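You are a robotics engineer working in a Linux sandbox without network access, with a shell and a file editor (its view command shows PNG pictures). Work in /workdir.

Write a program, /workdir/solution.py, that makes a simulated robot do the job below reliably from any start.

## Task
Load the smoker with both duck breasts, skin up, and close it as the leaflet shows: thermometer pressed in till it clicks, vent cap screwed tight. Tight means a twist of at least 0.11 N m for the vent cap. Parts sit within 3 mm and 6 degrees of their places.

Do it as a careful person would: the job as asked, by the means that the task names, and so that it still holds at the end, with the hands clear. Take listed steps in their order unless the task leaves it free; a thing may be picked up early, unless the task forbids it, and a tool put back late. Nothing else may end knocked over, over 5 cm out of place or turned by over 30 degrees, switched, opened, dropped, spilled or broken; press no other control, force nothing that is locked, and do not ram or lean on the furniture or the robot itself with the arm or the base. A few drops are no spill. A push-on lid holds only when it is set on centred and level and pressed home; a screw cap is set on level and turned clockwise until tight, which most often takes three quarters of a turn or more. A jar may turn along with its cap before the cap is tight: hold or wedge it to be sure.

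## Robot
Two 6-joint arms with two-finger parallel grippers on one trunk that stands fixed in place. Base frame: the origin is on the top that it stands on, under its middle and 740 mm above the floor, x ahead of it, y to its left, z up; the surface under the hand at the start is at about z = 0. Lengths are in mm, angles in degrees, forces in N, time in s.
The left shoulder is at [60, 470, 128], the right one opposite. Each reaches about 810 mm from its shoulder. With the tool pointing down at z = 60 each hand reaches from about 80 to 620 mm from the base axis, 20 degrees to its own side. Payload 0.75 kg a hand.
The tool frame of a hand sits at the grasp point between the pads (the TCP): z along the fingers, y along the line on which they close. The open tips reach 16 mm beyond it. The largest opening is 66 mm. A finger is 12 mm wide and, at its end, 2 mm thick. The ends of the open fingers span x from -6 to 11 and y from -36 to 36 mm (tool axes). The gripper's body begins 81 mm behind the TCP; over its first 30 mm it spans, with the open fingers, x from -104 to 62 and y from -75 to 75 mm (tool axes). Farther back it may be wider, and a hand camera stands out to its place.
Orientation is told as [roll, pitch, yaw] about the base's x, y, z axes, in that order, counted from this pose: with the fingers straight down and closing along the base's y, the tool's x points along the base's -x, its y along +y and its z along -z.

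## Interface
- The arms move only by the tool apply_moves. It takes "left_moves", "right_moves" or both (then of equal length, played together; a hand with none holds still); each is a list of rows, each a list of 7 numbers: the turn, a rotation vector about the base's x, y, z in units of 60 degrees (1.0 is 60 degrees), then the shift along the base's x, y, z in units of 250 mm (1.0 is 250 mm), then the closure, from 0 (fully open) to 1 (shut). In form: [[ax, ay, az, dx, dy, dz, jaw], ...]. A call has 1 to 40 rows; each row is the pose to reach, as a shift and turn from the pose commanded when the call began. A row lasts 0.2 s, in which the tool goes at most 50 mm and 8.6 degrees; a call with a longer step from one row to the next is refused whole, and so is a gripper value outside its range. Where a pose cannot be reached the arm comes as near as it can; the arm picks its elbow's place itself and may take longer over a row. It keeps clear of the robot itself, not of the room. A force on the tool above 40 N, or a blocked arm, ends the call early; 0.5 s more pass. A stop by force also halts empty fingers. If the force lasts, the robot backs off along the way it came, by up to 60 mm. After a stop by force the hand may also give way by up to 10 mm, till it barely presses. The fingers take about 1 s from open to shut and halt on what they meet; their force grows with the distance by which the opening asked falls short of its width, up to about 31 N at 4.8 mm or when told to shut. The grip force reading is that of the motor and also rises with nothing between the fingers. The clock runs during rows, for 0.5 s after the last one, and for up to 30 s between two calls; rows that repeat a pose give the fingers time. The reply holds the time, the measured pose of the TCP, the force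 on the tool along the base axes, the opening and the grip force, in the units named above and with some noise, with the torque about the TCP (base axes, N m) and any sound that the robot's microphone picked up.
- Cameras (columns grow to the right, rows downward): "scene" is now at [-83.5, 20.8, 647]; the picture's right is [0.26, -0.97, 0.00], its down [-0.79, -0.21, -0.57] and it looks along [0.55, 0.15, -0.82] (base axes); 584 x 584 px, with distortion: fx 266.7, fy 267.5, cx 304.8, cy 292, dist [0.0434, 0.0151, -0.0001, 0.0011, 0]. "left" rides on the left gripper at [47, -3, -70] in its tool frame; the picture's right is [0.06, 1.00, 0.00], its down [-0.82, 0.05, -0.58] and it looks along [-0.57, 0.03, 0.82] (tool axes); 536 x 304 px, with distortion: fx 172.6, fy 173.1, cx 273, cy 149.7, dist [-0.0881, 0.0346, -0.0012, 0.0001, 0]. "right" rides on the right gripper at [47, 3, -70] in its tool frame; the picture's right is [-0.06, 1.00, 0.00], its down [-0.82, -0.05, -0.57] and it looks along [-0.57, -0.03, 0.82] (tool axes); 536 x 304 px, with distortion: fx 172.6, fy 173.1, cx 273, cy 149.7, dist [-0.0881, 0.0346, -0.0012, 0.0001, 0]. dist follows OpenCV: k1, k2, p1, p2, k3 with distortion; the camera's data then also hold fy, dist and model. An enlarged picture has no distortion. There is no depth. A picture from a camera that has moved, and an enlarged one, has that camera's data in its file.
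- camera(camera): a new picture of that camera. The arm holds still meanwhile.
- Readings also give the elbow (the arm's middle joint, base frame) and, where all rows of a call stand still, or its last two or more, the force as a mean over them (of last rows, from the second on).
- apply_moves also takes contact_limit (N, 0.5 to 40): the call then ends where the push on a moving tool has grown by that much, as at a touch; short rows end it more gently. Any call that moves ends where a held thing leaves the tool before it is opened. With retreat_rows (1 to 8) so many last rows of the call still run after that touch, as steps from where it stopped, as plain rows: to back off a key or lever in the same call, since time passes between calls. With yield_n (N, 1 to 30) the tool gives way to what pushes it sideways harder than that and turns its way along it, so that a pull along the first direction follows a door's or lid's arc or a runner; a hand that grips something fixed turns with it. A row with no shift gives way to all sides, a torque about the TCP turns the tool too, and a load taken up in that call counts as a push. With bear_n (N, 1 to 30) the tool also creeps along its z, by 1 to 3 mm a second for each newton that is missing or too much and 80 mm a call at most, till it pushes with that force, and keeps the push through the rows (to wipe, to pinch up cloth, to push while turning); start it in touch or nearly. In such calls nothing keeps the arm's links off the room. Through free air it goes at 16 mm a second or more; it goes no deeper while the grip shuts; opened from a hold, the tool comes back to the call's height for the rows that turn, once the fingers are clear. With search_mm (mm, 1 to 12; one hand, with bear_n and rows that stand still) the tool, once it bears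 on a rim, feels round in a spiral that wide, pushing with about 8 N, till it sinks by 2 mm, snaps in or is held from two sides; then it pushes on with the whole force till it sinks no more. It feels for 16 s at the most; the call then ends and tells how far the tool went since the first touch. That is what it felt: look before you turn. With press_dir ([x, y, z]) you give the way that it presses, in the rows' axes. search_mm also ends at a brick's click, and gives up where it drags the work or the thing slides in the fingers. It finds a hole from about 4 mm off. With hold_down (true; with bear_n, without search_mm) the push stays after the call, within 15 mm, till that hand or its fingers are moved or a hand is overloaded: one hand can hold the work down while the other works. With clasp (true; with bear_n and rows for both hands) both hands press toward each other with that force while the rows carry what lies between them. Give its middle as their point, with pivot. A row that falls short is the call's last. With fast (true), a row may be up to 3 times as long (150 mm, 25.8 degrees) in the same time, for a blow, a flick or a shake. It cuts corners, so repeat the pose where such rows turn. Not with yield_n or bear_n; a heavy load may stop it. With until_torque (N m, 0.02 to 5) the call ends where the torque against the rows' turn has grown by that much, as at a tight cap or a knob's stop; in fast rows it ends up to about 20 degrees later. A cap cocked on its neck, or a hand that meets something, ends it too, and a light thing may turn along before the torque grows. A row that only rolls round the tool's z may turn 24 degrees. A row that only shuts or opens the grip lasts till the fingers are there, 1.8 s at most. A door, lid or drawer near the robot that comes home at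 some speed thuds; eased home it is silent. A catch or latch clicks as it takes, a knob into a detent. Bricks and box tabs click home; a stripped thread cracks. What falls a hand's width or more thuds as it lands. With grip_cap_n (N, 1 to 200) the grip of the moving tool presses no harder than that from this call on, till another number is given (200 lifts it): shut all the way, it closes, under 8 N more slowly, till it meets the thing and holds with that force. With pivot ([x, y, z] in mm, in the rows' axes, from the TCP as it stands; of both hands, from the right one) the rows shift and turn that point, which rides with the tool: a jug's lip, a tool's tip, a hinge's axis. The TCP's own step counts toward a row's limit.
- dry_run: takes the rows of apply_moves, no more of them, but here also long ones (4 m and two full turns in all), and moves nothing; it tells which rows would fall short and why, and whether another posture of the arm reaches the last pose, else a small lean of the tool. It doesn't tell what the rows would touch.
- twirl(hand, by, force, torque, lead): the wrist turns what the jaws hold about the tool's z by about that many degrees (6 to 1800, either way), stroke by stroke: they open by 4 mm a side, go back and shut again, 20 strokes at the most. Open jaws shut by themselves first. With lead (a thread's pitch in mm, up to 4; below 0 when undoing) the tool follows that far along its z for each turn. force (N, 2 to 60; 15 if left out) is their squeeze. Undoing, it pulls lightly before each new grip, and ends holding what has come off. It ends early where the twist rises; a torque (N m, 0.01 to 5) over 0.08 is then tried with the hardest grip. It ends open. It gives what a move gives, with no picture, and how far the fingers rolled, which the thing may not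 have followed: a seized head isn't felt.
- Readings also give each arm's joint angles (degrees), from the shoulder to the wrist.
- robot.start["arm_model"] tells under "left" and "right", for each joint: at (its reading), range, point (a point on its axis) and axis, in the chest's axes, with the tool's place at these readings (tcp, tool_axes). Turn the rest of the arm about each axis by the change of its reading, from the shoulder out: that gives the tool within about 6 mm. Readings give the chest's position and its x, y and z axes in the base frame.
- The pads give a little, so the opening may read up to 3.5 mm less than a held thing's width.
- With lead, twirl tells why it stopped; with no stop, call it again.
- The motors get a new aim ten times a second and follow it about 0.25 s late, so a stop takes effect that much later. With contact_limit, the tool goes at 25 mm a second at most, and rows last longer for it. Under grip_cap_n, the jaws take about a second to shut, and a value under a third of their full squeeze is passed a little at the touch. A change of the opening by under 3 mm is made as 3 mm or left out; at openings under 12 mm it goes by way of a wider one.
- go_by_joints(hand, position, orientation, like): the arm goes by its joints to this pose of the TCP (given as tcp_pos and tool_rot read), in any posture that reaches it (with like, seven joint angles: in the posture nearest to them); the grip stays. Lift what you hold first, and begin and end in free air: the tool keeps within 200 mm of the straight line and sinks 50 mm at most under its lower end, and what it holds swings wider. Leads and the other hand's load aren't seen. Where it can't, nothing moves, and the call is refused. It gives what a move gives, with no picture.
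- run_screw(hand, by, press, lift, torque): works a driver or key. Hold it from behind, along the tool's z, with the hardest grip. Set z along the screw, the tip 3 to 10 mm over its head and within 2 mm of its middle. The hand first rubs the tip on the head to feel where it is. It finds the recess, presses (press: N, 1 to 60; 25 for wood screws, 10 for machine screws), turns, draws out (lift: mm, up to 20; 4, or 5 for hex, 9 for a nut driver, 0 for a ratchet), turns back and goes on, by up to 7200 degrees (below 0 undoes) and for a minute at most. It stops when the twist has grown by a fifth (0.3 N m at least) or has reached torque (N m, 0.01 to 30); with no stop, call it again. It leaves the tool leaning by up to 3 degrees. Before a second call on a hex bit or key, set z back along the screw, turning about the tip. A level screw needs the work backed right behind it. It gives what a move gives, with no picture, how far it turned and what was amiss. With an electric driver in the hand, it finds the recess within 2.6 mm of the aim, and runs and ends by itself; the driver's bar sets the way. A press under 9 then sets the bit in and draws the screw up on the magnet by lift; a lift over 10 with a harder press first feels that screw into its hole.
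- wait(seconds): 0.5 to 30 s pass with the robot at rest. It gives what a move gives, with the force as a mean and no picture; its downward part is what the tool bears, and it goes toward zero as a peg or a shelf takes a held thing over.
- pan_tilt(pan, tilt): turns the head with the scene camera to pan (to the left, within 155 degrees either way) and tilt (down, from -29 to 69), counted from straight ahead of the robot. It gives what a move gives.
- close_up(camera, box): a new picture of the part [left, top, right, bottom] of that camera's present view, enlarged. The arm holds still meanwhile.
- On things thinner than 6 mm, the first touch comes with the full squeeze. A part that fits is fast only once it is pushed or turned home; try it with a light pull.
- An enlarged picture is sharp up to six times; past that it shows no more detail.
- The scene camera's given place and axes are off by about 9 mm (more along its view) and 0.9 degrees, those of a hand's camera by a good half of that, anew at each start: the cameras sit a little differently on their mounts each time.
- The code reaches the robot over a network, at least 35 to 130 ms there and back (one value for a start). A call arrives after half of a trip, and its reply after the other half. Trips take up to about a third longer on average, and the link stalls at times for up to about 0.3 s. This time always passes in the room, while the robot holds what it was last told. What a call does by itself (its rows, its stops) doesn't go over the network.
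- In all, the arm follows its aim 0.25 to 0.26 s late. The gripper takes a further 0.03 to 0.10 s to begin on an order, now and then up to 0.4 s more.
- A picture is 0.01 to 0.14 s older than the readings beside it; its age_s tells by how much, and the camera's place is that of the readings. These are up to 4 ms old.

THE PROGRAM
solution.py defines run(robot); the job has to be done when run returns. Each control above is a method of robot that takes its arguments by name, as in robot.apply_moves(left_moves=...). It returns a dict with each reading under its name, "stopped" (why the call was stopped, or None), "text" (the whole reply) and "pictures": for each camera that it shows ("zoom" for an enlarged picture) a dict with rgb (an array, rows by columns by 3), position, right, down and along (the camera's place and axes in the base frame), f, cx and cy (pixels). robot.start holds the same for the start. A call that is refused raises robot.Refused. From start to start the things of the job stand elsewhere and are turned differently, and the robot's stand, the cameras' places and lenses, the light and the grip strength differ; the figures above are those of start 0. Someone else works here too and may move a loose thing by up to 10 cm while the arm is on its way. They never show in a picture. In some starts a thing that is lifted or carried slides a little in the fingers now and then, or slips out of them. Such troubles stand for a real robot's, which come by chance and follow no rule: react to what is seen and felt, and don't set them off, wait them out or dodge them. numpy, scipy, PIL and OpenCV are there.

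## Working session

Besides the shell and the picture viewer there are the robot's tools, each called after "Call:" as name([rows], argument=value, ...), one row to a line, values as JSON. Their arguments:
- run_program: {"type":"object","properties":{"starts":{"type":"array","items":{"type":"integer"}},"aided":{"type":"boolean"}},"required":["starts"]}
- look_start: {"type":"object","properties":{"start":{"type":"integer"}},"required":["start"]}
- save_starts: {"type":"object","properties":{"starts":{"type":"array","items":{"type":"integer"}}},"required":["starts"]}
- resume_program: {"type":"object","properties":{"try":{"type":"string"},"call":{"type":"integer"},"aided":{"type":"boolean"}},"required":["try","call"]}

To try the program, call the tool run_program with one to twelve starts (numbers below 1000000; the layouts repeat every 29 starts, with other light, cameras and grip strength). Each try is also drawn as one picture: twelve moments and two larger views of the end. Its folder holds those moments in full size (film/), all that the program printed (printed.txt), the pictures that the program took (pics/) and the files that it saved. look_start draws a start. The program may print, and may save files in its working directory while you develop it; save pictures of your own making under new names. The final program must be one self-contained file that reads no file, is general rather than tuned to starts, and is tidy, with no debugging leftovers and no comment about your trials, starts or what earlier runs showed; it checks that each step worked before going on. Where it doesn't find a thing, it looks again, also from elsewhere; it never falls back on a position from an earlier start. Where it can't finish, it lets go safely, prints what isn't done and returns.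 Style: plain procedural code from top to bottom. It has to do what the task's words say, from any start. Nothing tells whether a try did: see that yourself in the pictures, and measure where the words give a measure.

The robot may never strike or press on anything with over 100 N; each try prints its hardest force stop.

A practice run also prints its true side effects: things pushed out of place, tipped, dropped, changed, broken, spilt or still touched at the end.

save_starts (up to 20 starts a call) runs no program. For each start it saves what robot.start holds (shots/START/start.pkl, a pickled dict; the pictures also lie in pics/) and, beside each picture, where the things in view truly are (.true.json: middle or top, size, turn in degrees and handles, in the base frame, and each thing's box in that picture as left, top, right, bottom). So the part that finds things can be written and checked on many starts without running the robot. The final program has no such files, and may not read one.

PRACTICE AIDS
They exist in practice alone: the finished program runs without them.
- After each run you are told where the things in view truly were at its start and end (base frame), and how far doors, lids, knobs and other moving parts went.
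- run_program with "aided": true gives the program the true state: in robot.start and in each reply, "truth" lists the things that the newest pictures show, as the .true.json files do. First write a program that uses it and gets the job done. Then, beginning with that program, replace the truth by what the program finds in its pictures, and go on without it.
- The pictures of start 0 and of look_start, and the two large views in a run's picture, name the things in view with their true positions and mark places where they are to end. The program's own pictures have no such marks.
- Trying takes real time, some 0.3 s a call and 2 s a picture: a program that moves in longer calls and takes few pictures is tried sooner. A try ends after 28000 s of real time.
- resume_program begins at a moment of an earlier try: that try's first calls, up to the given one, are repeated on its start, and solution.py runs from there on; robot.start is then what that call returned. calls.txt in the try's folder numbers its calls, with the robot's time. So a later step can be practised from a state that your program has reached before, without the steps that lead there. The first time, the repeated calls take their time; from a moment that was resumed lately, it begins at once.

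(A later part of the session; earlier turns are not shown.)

```bash
cd /workdir/runs/005_start0; cut -c1-260 printed.txt | head -108 | grep -v '^right_\|^chest'; head -5 calls.txt; ls pics | wc -l
```

```text
/workdir/runs/005_start0 2 True 3.13.15 (main, Aug  5 2026, 12:25:43) [GCC 15.3.0]
[0. 0. 0.] [0. 0. 0.] -> [0.  0.  0.1] [355.7, 404.0, 280.2] [0.2, 0.5, 0.0] [0.2, -0.2, 0.9] [12.6, -9.6, 0.0, 90.8, -0.1, 99.4, 12.6] 0.8 None [] 1.2
t: 0.8
left_tcp_pos: [355.7, 404.0, 280.2]
left_tool_rot: [0.2, 0.5, 0.0]
left_wrist_force: [0.2, -0.2, 0.9]
left_mean force: [0.13, -0.18, 0.74]
left_moment: [0.0, 0.23, -0.02]
left_width: 66.0
left_gripper_force: 0.0
left_joint angles: [12.6, -9.6, 0.0, 90.8, -0.1, 99.4, 12.6]
left_elbow: [68.1, 468.1, 434.2]
left joints allow a turn about the tool's z of: [180.0, -160.0]
head pan, tilt: [15.2, 55.1]
dict_keys(['stopped', 'text', 't', 'left_tcp_pos', 'left_tool_rot', 'left_wrist_force', 'left_mean force', 'left_moment', 'left_width', 'left_gripper_force', 'left_joint angles', 'left_elbow', 'right_tcp_pos', 'right_tool_rot', 'right_wrist_force', 'right_mean
[ -60. -186.  -30.] [0. 0. 0.] -> [ -61.9 -180.4  -33. ] [293.8, 223.6, 247.2] [0.9, 0.4, 0.1] [-6.8, 7.8, -5.4] [46.7, -3.0, 0.0, 89.9, -0.2, 94.0, 46.7] 2.8 None [] 3.2
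[0. 0. 0.] [0. 0. 0.] -> [-0.1 -1.4  0.3] [293.7, 222.2, 247.5] [0.8, 0.4, 0.0] [-6.1, 6.6, -4.4] [46.8, -3.0, 0.0, 89.8, -0.2, 94.0, 46.7] 4.2 None [] 2.1
[0. 0. 0.] [0. 0. 0.] -> [-0.1 -0.6  0.2] [293.6, 221.6, 247.7] [0.7, 0.3, 0.0] [-5.0, 4.9, -3.2] [46.9, -2.9, 0.0, 89.7, -0.2, 93.9, 46.8] 5.5 None [] 2.3
[1. 0. 0.] [0. 0. 0.] -> [ 0.2 -0.2  0.3] [293.8, 221.4, 248.0] [0.7, 0.2, 0.0] [-7.5, 8.2, -6.6] [46.9, -2.9, 0.0, 89.7, -0.2, 93.9, 46.8] 6.3 None [] 1.6
[1. 0. 0.] [0. 0. 0.] -> [ 1.3 -1.3  1.5] [295.1, 220.1, 249.5] [0.5, 0.1, 0.0] [-7.8, 7.2, -7.6] [46.9, -2.8, 0.0, 89.2, -0.2, 94.0, 46.8] 7.1 None [] 1.2
[1. 0. 0.] [0. 0. 0.] -> [ 0.7 -0.5  0.1] [295.8, 219.6, 249.6] [0.5, 0.1, 0.0] [-6.8, 7.1, -8.6] [46.9, -2.5, 0.0, 89.0, -0.2, 94.0, 46.8] 7.9 None [] 1.2
[1. 0. 0.] [0. 0. 0.] -> [1.3 0.5 0. ] [297.1, 220.1, 249.6] [0.5, 0.1, 0.0] [-7.7, 6.6, -8.4] [46.7, -2.5, 0.0, 88.8, -0.2, 94.1, 46.6] 8.6 None [] 1.1
[1. 0. 0.] [0. 0. 0.] -> [ 0.4 -0.6  0.4] [297.5, 219.5, 250.0] [0.5, 0.1, 0.0] [-8.4, 7.2, -8.0] [46.6, -2.3, 0.0, 88.6, -0.2, 94.2, 46.6] 9.4 None [] 1.2
[1. 0. 0.] [0. 0. 0.] -> [ 0.6 -0.5  0.1] [298.1, 219.0, 250.1] [0.5, 0.1, 0.0] [-7.2, 7.0, -6.8] [46.6, -2.1, 0.0, 88.4, -0.2, 94.3, 46.6] 10.2 None [] 1.2
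[-1.  0.  0.] [0. 0. 0.] -> [0.1 0.  0.1] [298.2, 219.0, 250.2] [0.5, 0.1, 0.0] [-4.6, 3.8, -2.7] [46.6, -2.1, 0.0, 88.3, -0.2, 94.3, 46.6] 11.0 None [] 1.0
[-1.  0.  0.] [0. 0. 0.] -> [ 0.1 -0.1  0. ] [298.3, 218.9, 250.2] [0.5, 0.1, 0.0] [-3.5, 3.2, -2.2] [46.6, -2.1, 0.0, 88.3, -0.2, 94.3, 46.6] 11.8 None [] 1.5
[-1.  0.  0.] [0. 0. 0.] -> [0. 0. 0.] [298.3, 218.9, 250.2] [0.5, 0.1, 0.0] [0.0, 0.7, -0.5] [46.6, -2.1, 0.0, 88.3, -0.2, 94.3, 46.6] 12.6 None [] 1.4
[-1.  0.  0.] [0. 0. 0.] -> [-0.1  0.   0. ] [298.2, 218.9, 250.2] [0.5, 0.1, 0.0] [0.9, 0.4, 1.4] [46.6, -2.1, 0.0, 88.3, -0.2, 94.3, 46.6] 13.4 None [] 1.1
[-1.  0.  0.] [0. 0. 0.] -> [-0.3 -0.3 -0.1] [297.9, 218.6, 250.1] [0.5, 0.1, 0.0] [2.5, -1.9, 2.7] [46.7, -2.1, 0.0, 88.3, -0.2, 94.3, 46.7] 14.1 None [] 1.0
[-1.  0.  0.] [0. 0. 0.] -> [-1.  -0.8  0. ] [296.9, 217.8, 250.1] [0.5, 0.2, 0.0] [2.7, -1.0, 2.2] [46.9, -2.1, 0.0, 88.3, -0.2, 94.3, 46.9] 14.9 None [] 1.0
[-1.  0.  0.] [0. 0. 0.] -> [-0.1  0.  -0.1] [296.8, 217.8, 250.0] [0.6, 0.2, 0.0] [2.8, -1.6, 2.8] [46.9, -2.1, 0.0, 88.3, -0.2, 94.3, 46.9] 15.7 None [] 1.2
[-1.  0.  0.] [0. 0. 0.] -> [-0.9  0.2 -1.3] [295.9, 218.0, 248.7] [0.8, 0.3, 0.0] [5.9, -4.5, 5.3] [47.0, -2.1, 0.0, 88.6, -0.2, 94.3, 47.0] 16.5 None [] 1.0
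[0. 1. 0.] [0. 0. 0.] -> [-0.3  0.2 -0.6] [295.6, 218.2, 248.1] [0.9, 0.4, 0.0] [5.4, -5.5, 4.7] [47.0, -2.1, 0.0, 88.7, -0.2, 94.3, 47.0] 17.3 None [] 1.5
[0. 1. 0.] [0. 0. 0.] -> [-0.1  0.1 -0.2] [295.5, 218.3, 247.9] [0.9, 0.5, 0.0] [4.3, -4.8, 3.6] [47.1, -2.1, 0.0, 88.8, -0.2, 94.3, 47.0] 18.1 None [] 1.1
[0. 1. 0.] [0. 0. 0.] -> [-0.1  0.2 -0.2] [295.4, 218.5, 247.7] [0.9, 0.5, 0.0] [4.4, -7.0, 5.0] [47.1, -2.1, 0.0, 88.8, -0.2, 94.3, 47.0] 18.8 None [] 1.0
[0. 1. 0.] [0. 0. 0.] -> [-0.2  0.3 -0.6] [295.2, 218.8, 247.1] [1.0, 0.5, 0.1] [6.1, -8.0, 4.4] [47.0, -2.1, 0.0, 88.9, -0.2, 94.3, 47.0] 19.6 None [] 0.9
[0. 1. 0.] [0. 0. 0.] -> [-0.1  0.1 -0.1] [295.1, 218.9, 247.0] [1.0, 0.5, 0.1] [5.9, -7.9, 4.2] [47.0, -2.2, 0.0, 89.0, -0.2, 94.3, 47.0] 20.4 None [] 0.9
[0. 1. 0.] [0. 0. 0.] -> [ 0.4  1.4 -1. ] [295.5, 220.3, 246.0] [1.1, 0.7, 0.0] [6.4, -7.6, 5.1] [46.8, -2.2, 0.0, 89.2, -0.2, 94.3, 46.8] 21.2 None [] 1.1
[ 0. -1.  0.] [0. 0. 0.] -> [-0.1  0.1 -0.1] [295.4, 220.4, 245.9] [1.1, 0.7, 0.0] [6.0, -6.9, 3.6] [46.8, -2.2, 0.0, 89.2, -0.2, 94.3, 46.8] 21.9 None [] 1.1
[ 0. -1.  0.] [0. 0. 0.] -> [0.  0.1 0. ] [295.4, 220.5, 245.9] [1.1, 0.7, 0.0] [4.9, -5.1, 2.1] [46.8, -2.2, 0.0, 89.2, -0.2, 94.3, 46.8] 22.7 None [] 1.4
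[ 0. -1.  0.] [0. 0. 0.] -> [-0.4 -0.3  0. ] [295.0, 220.2, 245.9] [1.1, 0.7, 0.0] [1.4, -0.5, -0.9] [46.8, -2.2, 0.0, 89.2, -0.2, 94.3, 46.8] 23.5 None [] 1.0
[ 0. -1.  0.] [0. 0. 0.] -> [-0.3  0.   0. ] [294.7, 220.2, 245.9] [1.1, 0.7, 0.0] [0.4, 0.2, -1.2] [46.9, -2.2, 0.0, 89.2, -0.2, 94.3, 46.9] 24.3 None [] 1.0
[ 0. -1.  0.] [0. 0. 0.] -> [-0.6 -0.7  0.3] [294.1, 219.5, 246.2] [1.1, 0.7, 0.0] [-0.9, 2.7, -3.3] [47.1, -2.2, 0.0, 89.2, -0.2, 94.3, 47.1] 25.1 None [] 1.2
[ 0. -1.  0.] [0. 0. 0.] -> [-0.2 -0.5  0.4] [293.9, 219.0, 246.6] [1.1, 0.6, 0.1] [-4.2, 5.5, -5.8] [47.1, -2.2, 0.0, 89.2, -0.2, 94.3, 47.1] 25.8 None [] 1.0
[ 0. -1.  0.] [0. 0. 0.] -> [-0.1 -0.3  0.2] [293.8, 218.7, 246.8] [1.0, 0.6, 0.1] [-3.4, 5.1, -5.4] [47.2, -2.2, 0.0, 89.1, -0.2, 94.3, 47.2] 26.6 None [] 1.2
[ 0. -1.  0.] [0. 0. 0.] -> [-0.6 -0.9  0.8] [293.2, 217.8, 247.6] [0.9, 0.5, 0.1] [-5.1, 6.1, -6.7] [47.4, -2.2, 0.0, 89.0, -0.2, 94.3, 47.4] 27.4 None [] 1.2
[0. 0. 1.] [0. 0. 0.] -> [ 0.3 -0.7  0.9] [293.5, 217.1, 248.5] [0.8, 0.4, 0.1] [-5.2, 6.7, -6.7] [47.4, -2.2, 0.0, 88.8, -0.2, 94.3, 47.4] 28.2 None [] 1.4
[0. 0. 1.] [0. 0. 0.] -> [0.2 0.1 0.6] [293.7, 217.2, 249.1] [0.8, 0.4, 0.1] [-5.4, 6.0, -8.2] [47.4, -2.2, 0.0, 88.7, -0.2, 94.5, 47.4] 28.9 None [] 1.2
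[0. 0. 1.] [0. 0. 0.] -> [-0.2  0.1  1. ] [293.5, 217.3, 250.1] [0.8, 0.4, 0.1] [-4.8, 6.7, -7.1] [47.4, -2.2, 0.0, 88.4, -0.2, 94.7, 47.4] 29.8 None [] 1.3
[0. 0. 1.] [0. 0. 0.] -> [-0.5 -0.3  1.5] [293.0, 217.0, 251.6] [0.9, 0.4, 0.1] [-5.1, 6.9, -7.0] [47.5, -2.2, 0.0, 88.1, -0.2, 95.0, 47.5] 30.5 None [] 1.2
[0. 0. 1.] [0. 0. 0.] -> [ 0.  -0.1  0.3] [293.0, 216.9, 251.9] [0.8, 0.4, 0.1] [-4.8, 6.8, -7.5] [47.5, -2.2, 0.0, 88.1, -0.2, 95.1, 47.5] 31.3 None [] 1.2
[0. 0. 1.] [0. 0. 0.] -> [0.  0.2 0.6] [293.0, 217.1, 252.5] [0.9, 0.5, 0.1] [-5.3, 5.4, -7.6] [47.5, -2.2, 0.0, 88.0, -0.2, 95.2, 47.5] 32.1 None [] 1.2
[ 0.  0. -1.] [0. 0. 0.] -> [ 0.  -0.1  0.3] [293.0, 217.0, 252.8] [0.8, 0.4, 0.1] [-3.3, 4.3, -6.2] [47.5, -2.2, 0.0, 87.9, -0.2, 95.2, 47.5] 32.9 None [] 1.2
[ 0.  0. -1.] [0. 0. 0.] -> [ 0.1 -0.1  0.1] [293.1, 216.9, 252.9] [0.8, 0.4, 0.1] [-2.3, 2.4, -2.0] [47.5, -2.2, 0.0, 87.9, -0.2, 95.2, 47.5] 33.6 None [] 1.3
[ 0.  0. -1.] [0. 0. 0.] -> [0. 0. 0.] [293.1, 216.9, 252.9] [0.8, 0.4, 0.1] [0.1, 0.9, 0.8] [47.5, -2.2, 0.0, 87.9, -0.2, 95.2, 47.5] 34.4 None [] 1.1
[ 0.  0. -1.] [0. 0. 0.] -> [ 0.3 -0.3  0. ] [293.4, 216.6, 252.9] [0.7, 0.3, 0.1] [0.9, -0.3, 2.6] [47.5, -2.2, 0.0, 87.9, -0.2, 95.1, 47.5] 35.2 None [] 1.3
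[ 0.  0. -1.] [0. 0. 0.] -> [ 0.4 -0.6 -0.4] [293.8, 216.0, 252.5] [0.6, 0.2, 0.1] [2.7, -3.8, 5.8] [47.5, -2.2, 0.0, 87.9, -0.2, 94.9, 47.5] 36.0 None [] 1.5
[ 0.  0. -1.] [0. 0. 0.] -> [ 0.4 -0.1 -0.7] [294.2, 215.9, 251.8] [0.5, 0.1, 0.1] [2.4, -4.6, 5.4] [47.5, -2.2, 0.0, 88.0, -0.2, 94.6, 47.5] 36.8 None [] 1.6
[ 0.  0. -1.] [0. 0. 0.] -> [ 0.  -0.3 -0.6] [294.2, 215.6, 251.2] [0.5, 0.1, 0.1] [4.5, -2.3, 5.6] [47.5, -2.2, 0.0, 88.2, -0.2, 94.5, 47.5] 37.6 None [] 1.2
[ 0.  0. -1.] [0. 0. 0.] -> [-0.2  0.5 -1.8] [294.0, 216.1, 249.4] [0.6, 0.2, 0.1] [3.7, -3.9, 6.2] [47.5, -2.2, 0.0, 88.5, -0.2, 94.3, 47.5] 38.4 None [] 1.2
[0. 0. 0.] [0. 0. 1.] -> [ 0.4  0.2 -0.2] [294.4, 216.3, 249.2] [0.7, 0.1, 1.0] [0.6, 0.3, 2.9] [47.5, -2.2, 0.0, 88.6, -0.3, 94.2, 48.4] 39.1 None [] 1.4
[0. 0. 0.] [0. 0. 1.] -> [ 0.3 -0.4 -1.3] [294.7, 215.9, 247.9] [0.6, 0.0, 1.9] [4.6, -4.4, 6.1] [47.5, -2.2, 0.0, 88.8, -0.3, 93.8, 49.4] 39.9 None [] 1.2
[0. 0. 0.] [0. 0. 1.] -> [-0.7  0.  -0.2] [294.0, 215.9, 247.7] [0.6, 0.2, 2.6] [-2.4, 1.7, -2.8] [47.5, -2.2, 0.0, 88.8, -0.3, 94.0, 50.1] 40.7 None [] 1.2
[0. 0. 0.] [0. 0. 1.] -> [-0.1  0.   0. ] [293.9, 215.9, 247.7] [0.7, 0.1, 3.9] [1.2, 0.5, 1.1] [47.6, -2.2, 0.0, 88.8, -0.4, 94.0, 51.4] 41.5 None [] 1.2
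[0. 0. 0.] [ 0.  0. -1.] -> [ 0.4 -0.5 -0.3] [294.3, 215.4, 247.4] [0.6, 0.0, 3.3] [5.2, -3.9, 6.1] [47.6, -2.2, 0.0, 88.9, -0.4, 93.7, 50.8] 42.2 None [] 1.2
[0. 0. 0.] [ 0.  0. -1.] -> [-0.6  0.3 -0.1] [293.7, 215.7, 247.3] [0.7, 0.1, 2.3] [-1.5, 1.5, -1.4] [47.6, -2.2, 0.0, 88.9, -0.3, 93.9, 49.8] 43.0 None [] 1.1
[0. 0. 0.] [ 0.  0. -1.] -> [ 0.2 -0.2 -0.1] [293.9, 215.5, 247.2] [0.7, 0.1, 1.6] [4.9, -5.1, 5.4] [47.6, -2.2, 0.0, 89.0, -0.3, 93.8, 49.1] 43.8 None [] 1.1
[0. 0. 0.] [ 0.  0. -1.] -> [ 0.3  0.2 -0.3] [294.2, 215.7, 246.9] [0.7, 0.0, 0.3] [5.6, -4.8, 5.5] [47.6, -2.2, 0.0, 89.0, -0.4, 93.7, 47.8] 44.6 None [] 1.4
[0. 0. 0.] [0. 1. 0.] -> [-2.2  1.2  0.7] [292.0, 216.9, 247.6] [0.7, 1.0, -0.1] [-7.2, 6.6, -6.6] [47.4, -2.2, 0.0, 88.9, 0.2, 94.5, 47.2] 45.3 None [] 1.2
[0. 0. 0.] [0. 1. 0.] -> [-0.7  0.4  0.4] [291.3, 217.3, 248.0] [0.7, 1.9, -0.1] [-8.0, 8.0, -7.9] [47.0, -2.0, 0.0, 88.6, 0.9, 95.2, 46.9] 46.3 None [] 1.4
[0. 0. 0.] [0. 1. 0.] -> [ 0.2 -0.5 -0.8] [291.5, 216.8, 247.2] [0.5, 3.0, -0.1] [-7.6, 7.8, -6.4] [46.5, -1.4, 0.0, 88.1, 1.9, 95.8, 46.5] 47.0 None [] 1.1
[0. 0. 0.] [0. 1. 0.] -> [0.4 0.5 0.4] [291.9, 217.3, 247.6] [0.4, 3.7, -0.1] [-7.8, 7.5, -7.8] [46.1, -1.2, 0.0, 87.7, 2.4, 96.3, 46.2] 47.8 None [] 0.9
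[0. 0. 0.] [ 0. -1.  0.] -> [ 0.8 -0.2  0.3] [292.7, 217.1, 247.9] [0.4, 3.5, -0.1] [-0.9, 1.9, 0.9] [46.1, -1.1, 0.0, 87.7, 2.2, 96.2, 46.2] 48.6 None [] 0.9
[0. 0. 0.] [ 0. -1.  0.] -> [ 2.1 -1.2 -0.3] [294.8, 215.9, 247.6] [0.5, 2.5, -0.1] [4.1, -4.3, 5.7] [46.4, -1.1, 0.0, 87.7, 1.5, 95.5, 46.3] 49.4 None [] 1.1
[0. 0. 0.] [ 0. -1.  0.] -> [ 0.7 -0.2 -3.4] [295.5, 215.7, 244.2] [0.9, 1.9, -0.1] [6.8, -6.4, 5.6] [46.8, -1.1, 0.0, 88.3, 0.8, 94.7, 46.6] 50.2 None [] 1.5
[0. 0. 0.] [ 0. -1.  0.] -> [ 0.1 -1.5 -2.7] [295.6, 214.2, 241.5] [1.3, 1.0, -0.1] [9.2, -9.0, 6.3] [47.5, -1.1, 0.0, 88.8, -0.2, 94.0, 47.2] 50.9 None [] 1.0
0.502885103225708 taken dict_keys(['stopped', 'text', 'taken', 'truth', 'pictures'])
0.4623143672943115 0.96 times; it has an f, cx and cy of its own (306, 536, 3)
0.44077587127685547 1.95 times; it has an f, cx and cy of its own (306, 536, 3)
0.4605417251586914 1.95 times; it has an f, cx and cy of its own (306, 536, 3)
{'stopped': None, 'text': 'left hand would fall short: row 1, 2 (row 1: the arm is stretched; short by 50.0 mm and 0.0 degrees; no clear posture reaches the last pose from here)', 'left hand would fall short': 'row 1, 2 (row 1: the arm is stretched; short by 5
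t: 52.9
left_tcp_pos: [295.4, 214.4, 241.4]
left_tool_rot: [1.4, 0.9, -0.2]
left_wrist_force: [7.6, -7.4, 3.5]
left_mean force: [8.16, -7.95, 4.97]
left_moment: [0.16, 0.2, -0.04]
left_width: 66.0
left_gripper_force: 0.0
left_joint angles: [47.5, -1.2, 0.0, 88.9, -0.2, 93.9, 47.3]
left_elbow: [96.1, 430.9, 429.1]
1 0.8 s apply_moves
2 2.8 s apply_moves
3 4.2 s apply_moves
4 5.5 s apply_moves
5 6.3 s apply_moves
14
```

```bash
mkdir -p /workdir/dev; cd /workdir
cat > dev/base0.py <<'EOF'
import numpy as np, cv2, time, pickle
from scipy.spatial.transform import Rotation as Rot
R0=np.diag([-1.,1.,-1.])
S={}
def rv(v): return Rot.from_rotvec(v,degrees=True).as_matrix()
def vec(R): return Rot.from_matrix(R).as_rotvec(degrees=True)
def pose(R=np.eye(3),p=(0,0,0)):
    T=np.eye(4); T[:3,:3]=R; T[:3,3]=p; return T
inv=np.linalg.inv
def Rz(a): return rv([0,0,a])
def Ry(a): return rv([0,a,0])
def Rx(a): return rv([a,0,0])
L1,L2,L3=305.9,300.,199.8
def sh(hand): return np.array([60,470 if hand=='left' else -470,128.])
def fk(hand,q):
    A=Rz(q[0]); p=sh(hand)+A@Ry(q[1]+11.3)@[0,0,L1]
    F=A@Ry(q[1]+q[2]); R=F@Rz(q[3])@Ry(q[4])@Rz(q[5])
    return pose(R,p+F[:,2]*L2+R[:,2]*L3)
def ik(hand,T):
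    w=T[:3,3]-L3*T[:3,2]-sh(hand); r=np.hypot(w[0],w[1]); D=min(np.linalg.norm(w),L1+L2-1e-3)
    q0=np.degrees(np.arctan2(w[1],w[0]))
    a=np.degrees(np.arctan2(r,w[2])-np.arccos((L1**2+D**2-L2**2)/(2*L1*D)))
    f=a+180-np.degrees(np.arccos((L1**2+L2**2-D**2)/(2*L1*L2)))
    M=(Rz(q0)@Ry(f)).T@T[:3,:3]
    return np.array([q0,a-11.3,f-a+11.3,*np.degrees([np.arctan2(M[1,2],M[0,2]),np.arccos(M[2,2]),np.arctan2(M[2,1],-M[2,0])])])
def read(hand):
    r=S['r']; return pose(Rot.from_euler('xyz',r[hand+'_tool_rot'],degrees=True).as_matrix()@R0,r[hand+'_tcp_pos'])
def init(robot):
    S['robot']=robot; S['r']=robot.start; S['cmd']={h:read(h) for h in('left','right')}; S['jaw']={'left':0,'right':0}; S['log']=[]
    S['truth']=robot.start.get('truth')
def send(hand,Ts,**k):
    C=S['cmd'][hand]
    rows=[[*(vec(T[:3,:3]@C[:3,:3].T)/60),*((T[:3,3]-C[:3,3])/250),S['jaw'][hand]] for T in Ts]
    r=S['robot'].apply_moves(**{hand+'_moves':[[float(x) for x in row] for row in rows]},**k)
    S['r']=r; S['cmd'][hand]=Ts[-1] if not r['stopped'] else read(hand)
    if r['stopped']: print('stopped',r['stopped'])
    return r
def go(hand,T,hold=0,**k):
    q0=ik(hand,S['cmd'][hand]); q1=ik(hand,T)
    n=1
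    while True:
        Ts=[S['cmd'][hand]]+[fk(hand,q0+(q1-q0)*i/n) for i in range(1,n+1)]
        if all(np.linalg.norm(a[:3,3]-b[:3,3])<45 and np.linalg.norm(vec(a[:3,:3].T@b[:3,:3]))<8 for a,b in zip(Ts,Ts[1:])): break
        n+=1
    Ts=Ts[1:]+[Ts[-1]]*hold
    for i in range(0,len(Ts),16): r=send(hand,Ts[i:i+16],**k)
    return r
def down(x,y,z,yaw=0,tilt=0): return pose(Rz(yaw)@Ry(-tilt)@R0,(x,y,z))
def jaw(hand,v,**k):
    S['jaw'][hand]=v; return send(hand,[S['cmd'][hand]]*2,**k)
def shot(cam,box=None,tag=''):
    box=box or ([0,0,536,304] if cam!='scene' else [0,0,584,584])
    r=S['robot'].close_up(camera=cam,box=[int(b) for b in box]); p=dict(r['pictures']['zoom'])
    p.update(tag=tag,cam=cam,box=box,truth=r.get('truth'),r={k:v for k,v in S['r'].items() if k not in('pictures','truth','text','arm_model')})
    if cam!='scene': p['cmd']=S['cmd'][cam]
    S['log'].append(p); return p
def dump(): pickle.dump(S['log'],open('log.pkl','wb'))
def thing(name,i=0): return [t for t in S['truth'] if t['name']==name][i]
EOF
cat > solution.py <<'EOF'
import sys; sys.path.insert(0,'/workdir/dev')
from base0 import *
def run(robot):
    init(robot)
    t0=time.time()
    print(ik('left',read('left')),robot.start['left_joint angles'])
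    def tiles(h,tag):
        shot(h,tag=tag)
        shot(h,[140,20,400,168],tag+'z')
    for h in('left','right'):
        for j in (0,0.5,1,0):
            r=jaw(h,j); print(r[h+'_width'])
            if j or h: tiles(h,f'fing{j}')
    c=thing('smoker pan')['centre']
    for k,(dx,dy,z,yaw,tilt) in enumerate([(0,0,200,0,0),(0,0,200,60,0),(0,0,200,-60,0),(0,0,200,-140,0),(0,0,130,-90,0),(0,0,130,0,0),(0,-60,160,-50,25),(0,0,200,0,0)]):
        go('left',down(c[0]+dx,c[1]+dy,z,yaw,tilt),hold=2); tiles('left',f'pan{k}')
    for n,z in (('steel cup',70),('oak chip puck',130),('drip tray',90),('wire rack',110)):
        c=thing(n)['centre']
        go('left',down(c[0],c[1],200),hold=1); tiles('left',n+'0')
        go('left',down(c[0],c[1],z),hold=1); tiles('left',n+'1')
        go('left',down(c[0],c[1],200))
    for n,z in (('dial thermometer',110),('smoker lid',100),('duck breast',90),('vent cap',130)):
        c=thing(n)['centre']
        go('right',down(c[0],c[1],170),hold=1); tiles('right',n+'0')
        go('right',down(c[0],c[1],z),hold=1); tiles('right',n+'1')
        go('right',down(c[0],c[1],170))
    dump(); print('real',t0,time.time())
EOF
```

```text
(no output)
```

Call:
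run_program(starts=[1,18], aided=true)

```text
start 1: the program ran to its end; ended at 79 s after 105 calls; force stops 0; side effects: none; picture: runs/006_start1/film.png
truly, at the start (base frame, mm): smoker pan middle [324.0, 10.0, 47.0], turned 161.0 degrees; steel cup middle [270.0, 220.0, 17.0], turned 68.0 degrees; oak chip puck middle [444.0, 218.0, 19.0], turned 156.0 degrees; drip tray middle [277.0, 409.0, 20.0], turned -87.0 degrees; wire rack middle [441.0, 419.0, 37.0], turned -87.0 degrees; duck breast middle [239.0, -270.0, 22.0], turned -91.0 degrees; duck breast middle [270.0, -363.0, 22.0], turned -90.0 degrees; smoker lid middle [430.0, -290.0, 29.0], turned -87.0 degrees; dial thermometer middle [257.0, -439.0, 35.0], turned -87.0 degrees; vent cap middle [217.0, -205.0, 18.0], turned 34.0 degrees; duck board middle [361.0, -314.0, 22.0], turned -87.0 degrees; smoker leaflet middle [641.0, 5.0, 133.0], turned -91.0 degrees; rack board middle [357.0, 369.0, 5.0], turned -87.0 degrees
truly, at the end (base frame, mm): smoker pan middle [324.0, 10.0, 47.0], turned 161.0 degrees; steel cup middle [270.0, 220.0, 17.0], turned 68.0 degrees; oak chip puck middle [444.0, 218.0, 19.0], turned 156.0 degrees; drip tray middle [277.0, 409.0, 20.0], turned -87.0 degrees; wire rack middle [441.0, 419.0, 37.0], turned -87.0 degrees; duck breast middle [239.0, -270.0, 22.0], turned -91.0 degrees; duck breast middle [270.0, -363.0, 22.0], turned -90.0 degrees; smoker lid middle [430.0, -290.0, 29.0], turned -87.0 degrees; dial thermometer middle [257.0, -439.0, 35.0], turned -87.0 degrees; vent cap middle [217.0, -205.0, 18.0], turned 34.0 degrees; rack board middle [357.0, 369.0, 5.0], turned -87.0 degrees; duck board middle [361.0, -314.0, 22.0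], turned -87.0 degrees; blue tea towel middle [324.0, -589.0, 27.0], its own corners [[218.0, -519.0, 1.0], [353.0, -593.0, 1.0], [464.0, -575.0, 4.0], [230.0, -560.0, 38.0]], 15% lying open
[-5.26130027e+01  2.12905790e+01  5.94738591e+01 -3.34485003e-02
  1.00015885e+02 -5.26159778e+01] [52.6, 21.4, 0.0, 59.3, 0.1, 100.1, 52.5]
66.0
33.0
0.0
65.6
66.0
33.0
0.0
66.0
real 1798531032.5864322 1798531176.9494133

start 18: the program ran to its end; ended at 80 s after 105 calls; force stops 0; side effects: none; picture: runs/006_start18/film.png
truly, at the start (base frame, mm): smoker pan middle [357.0, 118.0, 47.0], turned -92.0 degrees; steel cup middle [280.0, 331.0, 17.0], turned -6.0 degrees; oak chip puck middle [397.0, 336.0, 19.0], turned -121.0 degrees; drip tray middle [264.0, 529.0, 20.0], turned 115.0 degrees; wire rack middle [456.0, 528.0, 37.0], turned -88.0 degrees; duck breast middle [280.0, -165.0, 22.0], turned -85.0 degrees; duck breast middle [280.0, -255.0, 22.0], turned -93.0 degrees; smoker lid middle [443.0, -190.0, 29.0], turned -90.0 degrees; dial thermometer middle [283.0, -333.0, 22.0], turned 99.0 degrees; vent cap middle [171.0, -50.0, 9.0], turned -36.0 degrees; duck board middle [373.0, -210.0, 22.0], turned -90.0 degrees; smoker leaflet middle [650.0, 147.0, 133.0], turned -89.0 degrees; rack board middle [370.0, 480.0, 5.0], turned -88.0 degrees
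truly, at the end (base frame, mm): smoker pan middle [357.0, 118.0, 47.0], turned -92.0 degrees; steel cup middle [280.0, 331.0, 17.0], turned -6.0 degrees; oak chip puck middle [397.0, 336.0, 19.0], turned -121.0 degrees; drip tray middle [264.0, 529.0, 20.0], turned 115.0 degrees; wire rack middle [456.0, 528.0, 37.0], turned -88.0 degrees; duck breast middle [280.0, -165.0, 22.0], turned -85.0 degrees; duck breast middle [280.0, -255.0, 22.0], turned -93.0 degrees; smoker lid middle [443.0, -190.0, 29.0], turned -90.0 degrees; dial thermometer middle [283.0, -333.0, 22.0], turned 99.0 degrees; vent cap middle [171.0, -50.0, 9.0], turned -36.0 degrees; rack board middle [370.0, 480.0, 5.0], turned -88.0 degrees; duck board middle [373.0, -210.0, 22.0], turned -90.0 degrees; smoker leaflet middle [650.0, 147.0, 133.0], turned -89.0 degrees
[-4.94867920e+01  2.65294564e+00  7.84267292e+01  3.22112531e-02
  9.94193114e+01 -4.94806115e+01] [49.5, 2.7, 0.0, 78.3, 0.0, 99.5, 49.4]
65.9
33.0
0.0
65.9
65.9
33.0
0.0
65.9
real 1798531033.069588 1798531178.496644
```

```bash
cd /workdir; cat > dev/mont.py <<'EOF'
import numpy as np, cv2, pickle
def mont(ims,cols,out,scale=1):
    h=max(i.shape[0] for i in ims); w=max(i.shape[1] for i in ims)
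    ims=[cv2.copyMakeBorder(i,0,h-i.shape[0],0,w-i.shape[1],cv2.BORDER_CONSTANT) for i in ims]
    while len(ims)%cols: ims.append(ims[0]*0)
    M=np.vstack([np.hstack(ims[i:i+cols]) for i in range(0,len(ims),cols)])
    if scale!=1: M=cv2.resize(M,None,fx=scale,fy=scale,interpolation=cv2.INTER_AREA if scale<1 else cv2.INTER_CUBIC)
    cv2.imwrite('/workdir/view/'+out+'.png',M)
def lab(p,t=None,g=1):
    im=p['rgb'][:,:,::-1].copy()
    if g!=1: im=(255*(im/255.)**g).astype(np.uint8)
    cv2.putText(im,str(t if t is not None else p.get('tag','')),(4,16),0,0.5,(0,255,255),1); return im
def load(r): return pickle.load(open(f'/workdir/runs/{r}/log.pkl','rb'))
EOF
cd dev; python3 -c "
from mont import *
L=load('006_start1')
print([(i,p['tag']) for i,p in enumerate(L) if i%2==0])
mont([lab(L[i],g=0.7) for i in (0,1,4,5,16,18,24,25,26,27,28,29)],3,'a')
mont([lab(L[i]) for i in (34,35,38,42,43,46,47,50,51,54,55,58,62,63,44)],3,'b')
"
```

```text
[(0, 'fing0'), (2, 'fing0.5'), (4, 'fing1'), (6, 'fing0'), (8, 'fing0'), (10, 'fing0.5'), (12, 'fing1'), (14, 'fing0'), (16, 'pan0'), (18, 'pan1'), (20, 'pan2'), (22, 'pan3'), (24, 'pan4'), (26, 'pan5'), (28, 'pan6'), (30, 'pan7'), (32, 'steel cup0'), (34, 'steel cup1'), (36, 'oak chip puck0'), (38, 'oak chip puck1'), (40, 'drip tray0'), (42, 'drip tray1'), (44, 'wire rack0'), (46, 'wire rack1'), (48, 'dial thermometer0'), (50, 'dial thermometer1'), (52, 'smoker lid0'), (54, 'smoker lid1'), (56, 'duck breast0'), (58, 'duck breast1'), (60, 'vent cap0'), (62, 'vent cap1')]
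```

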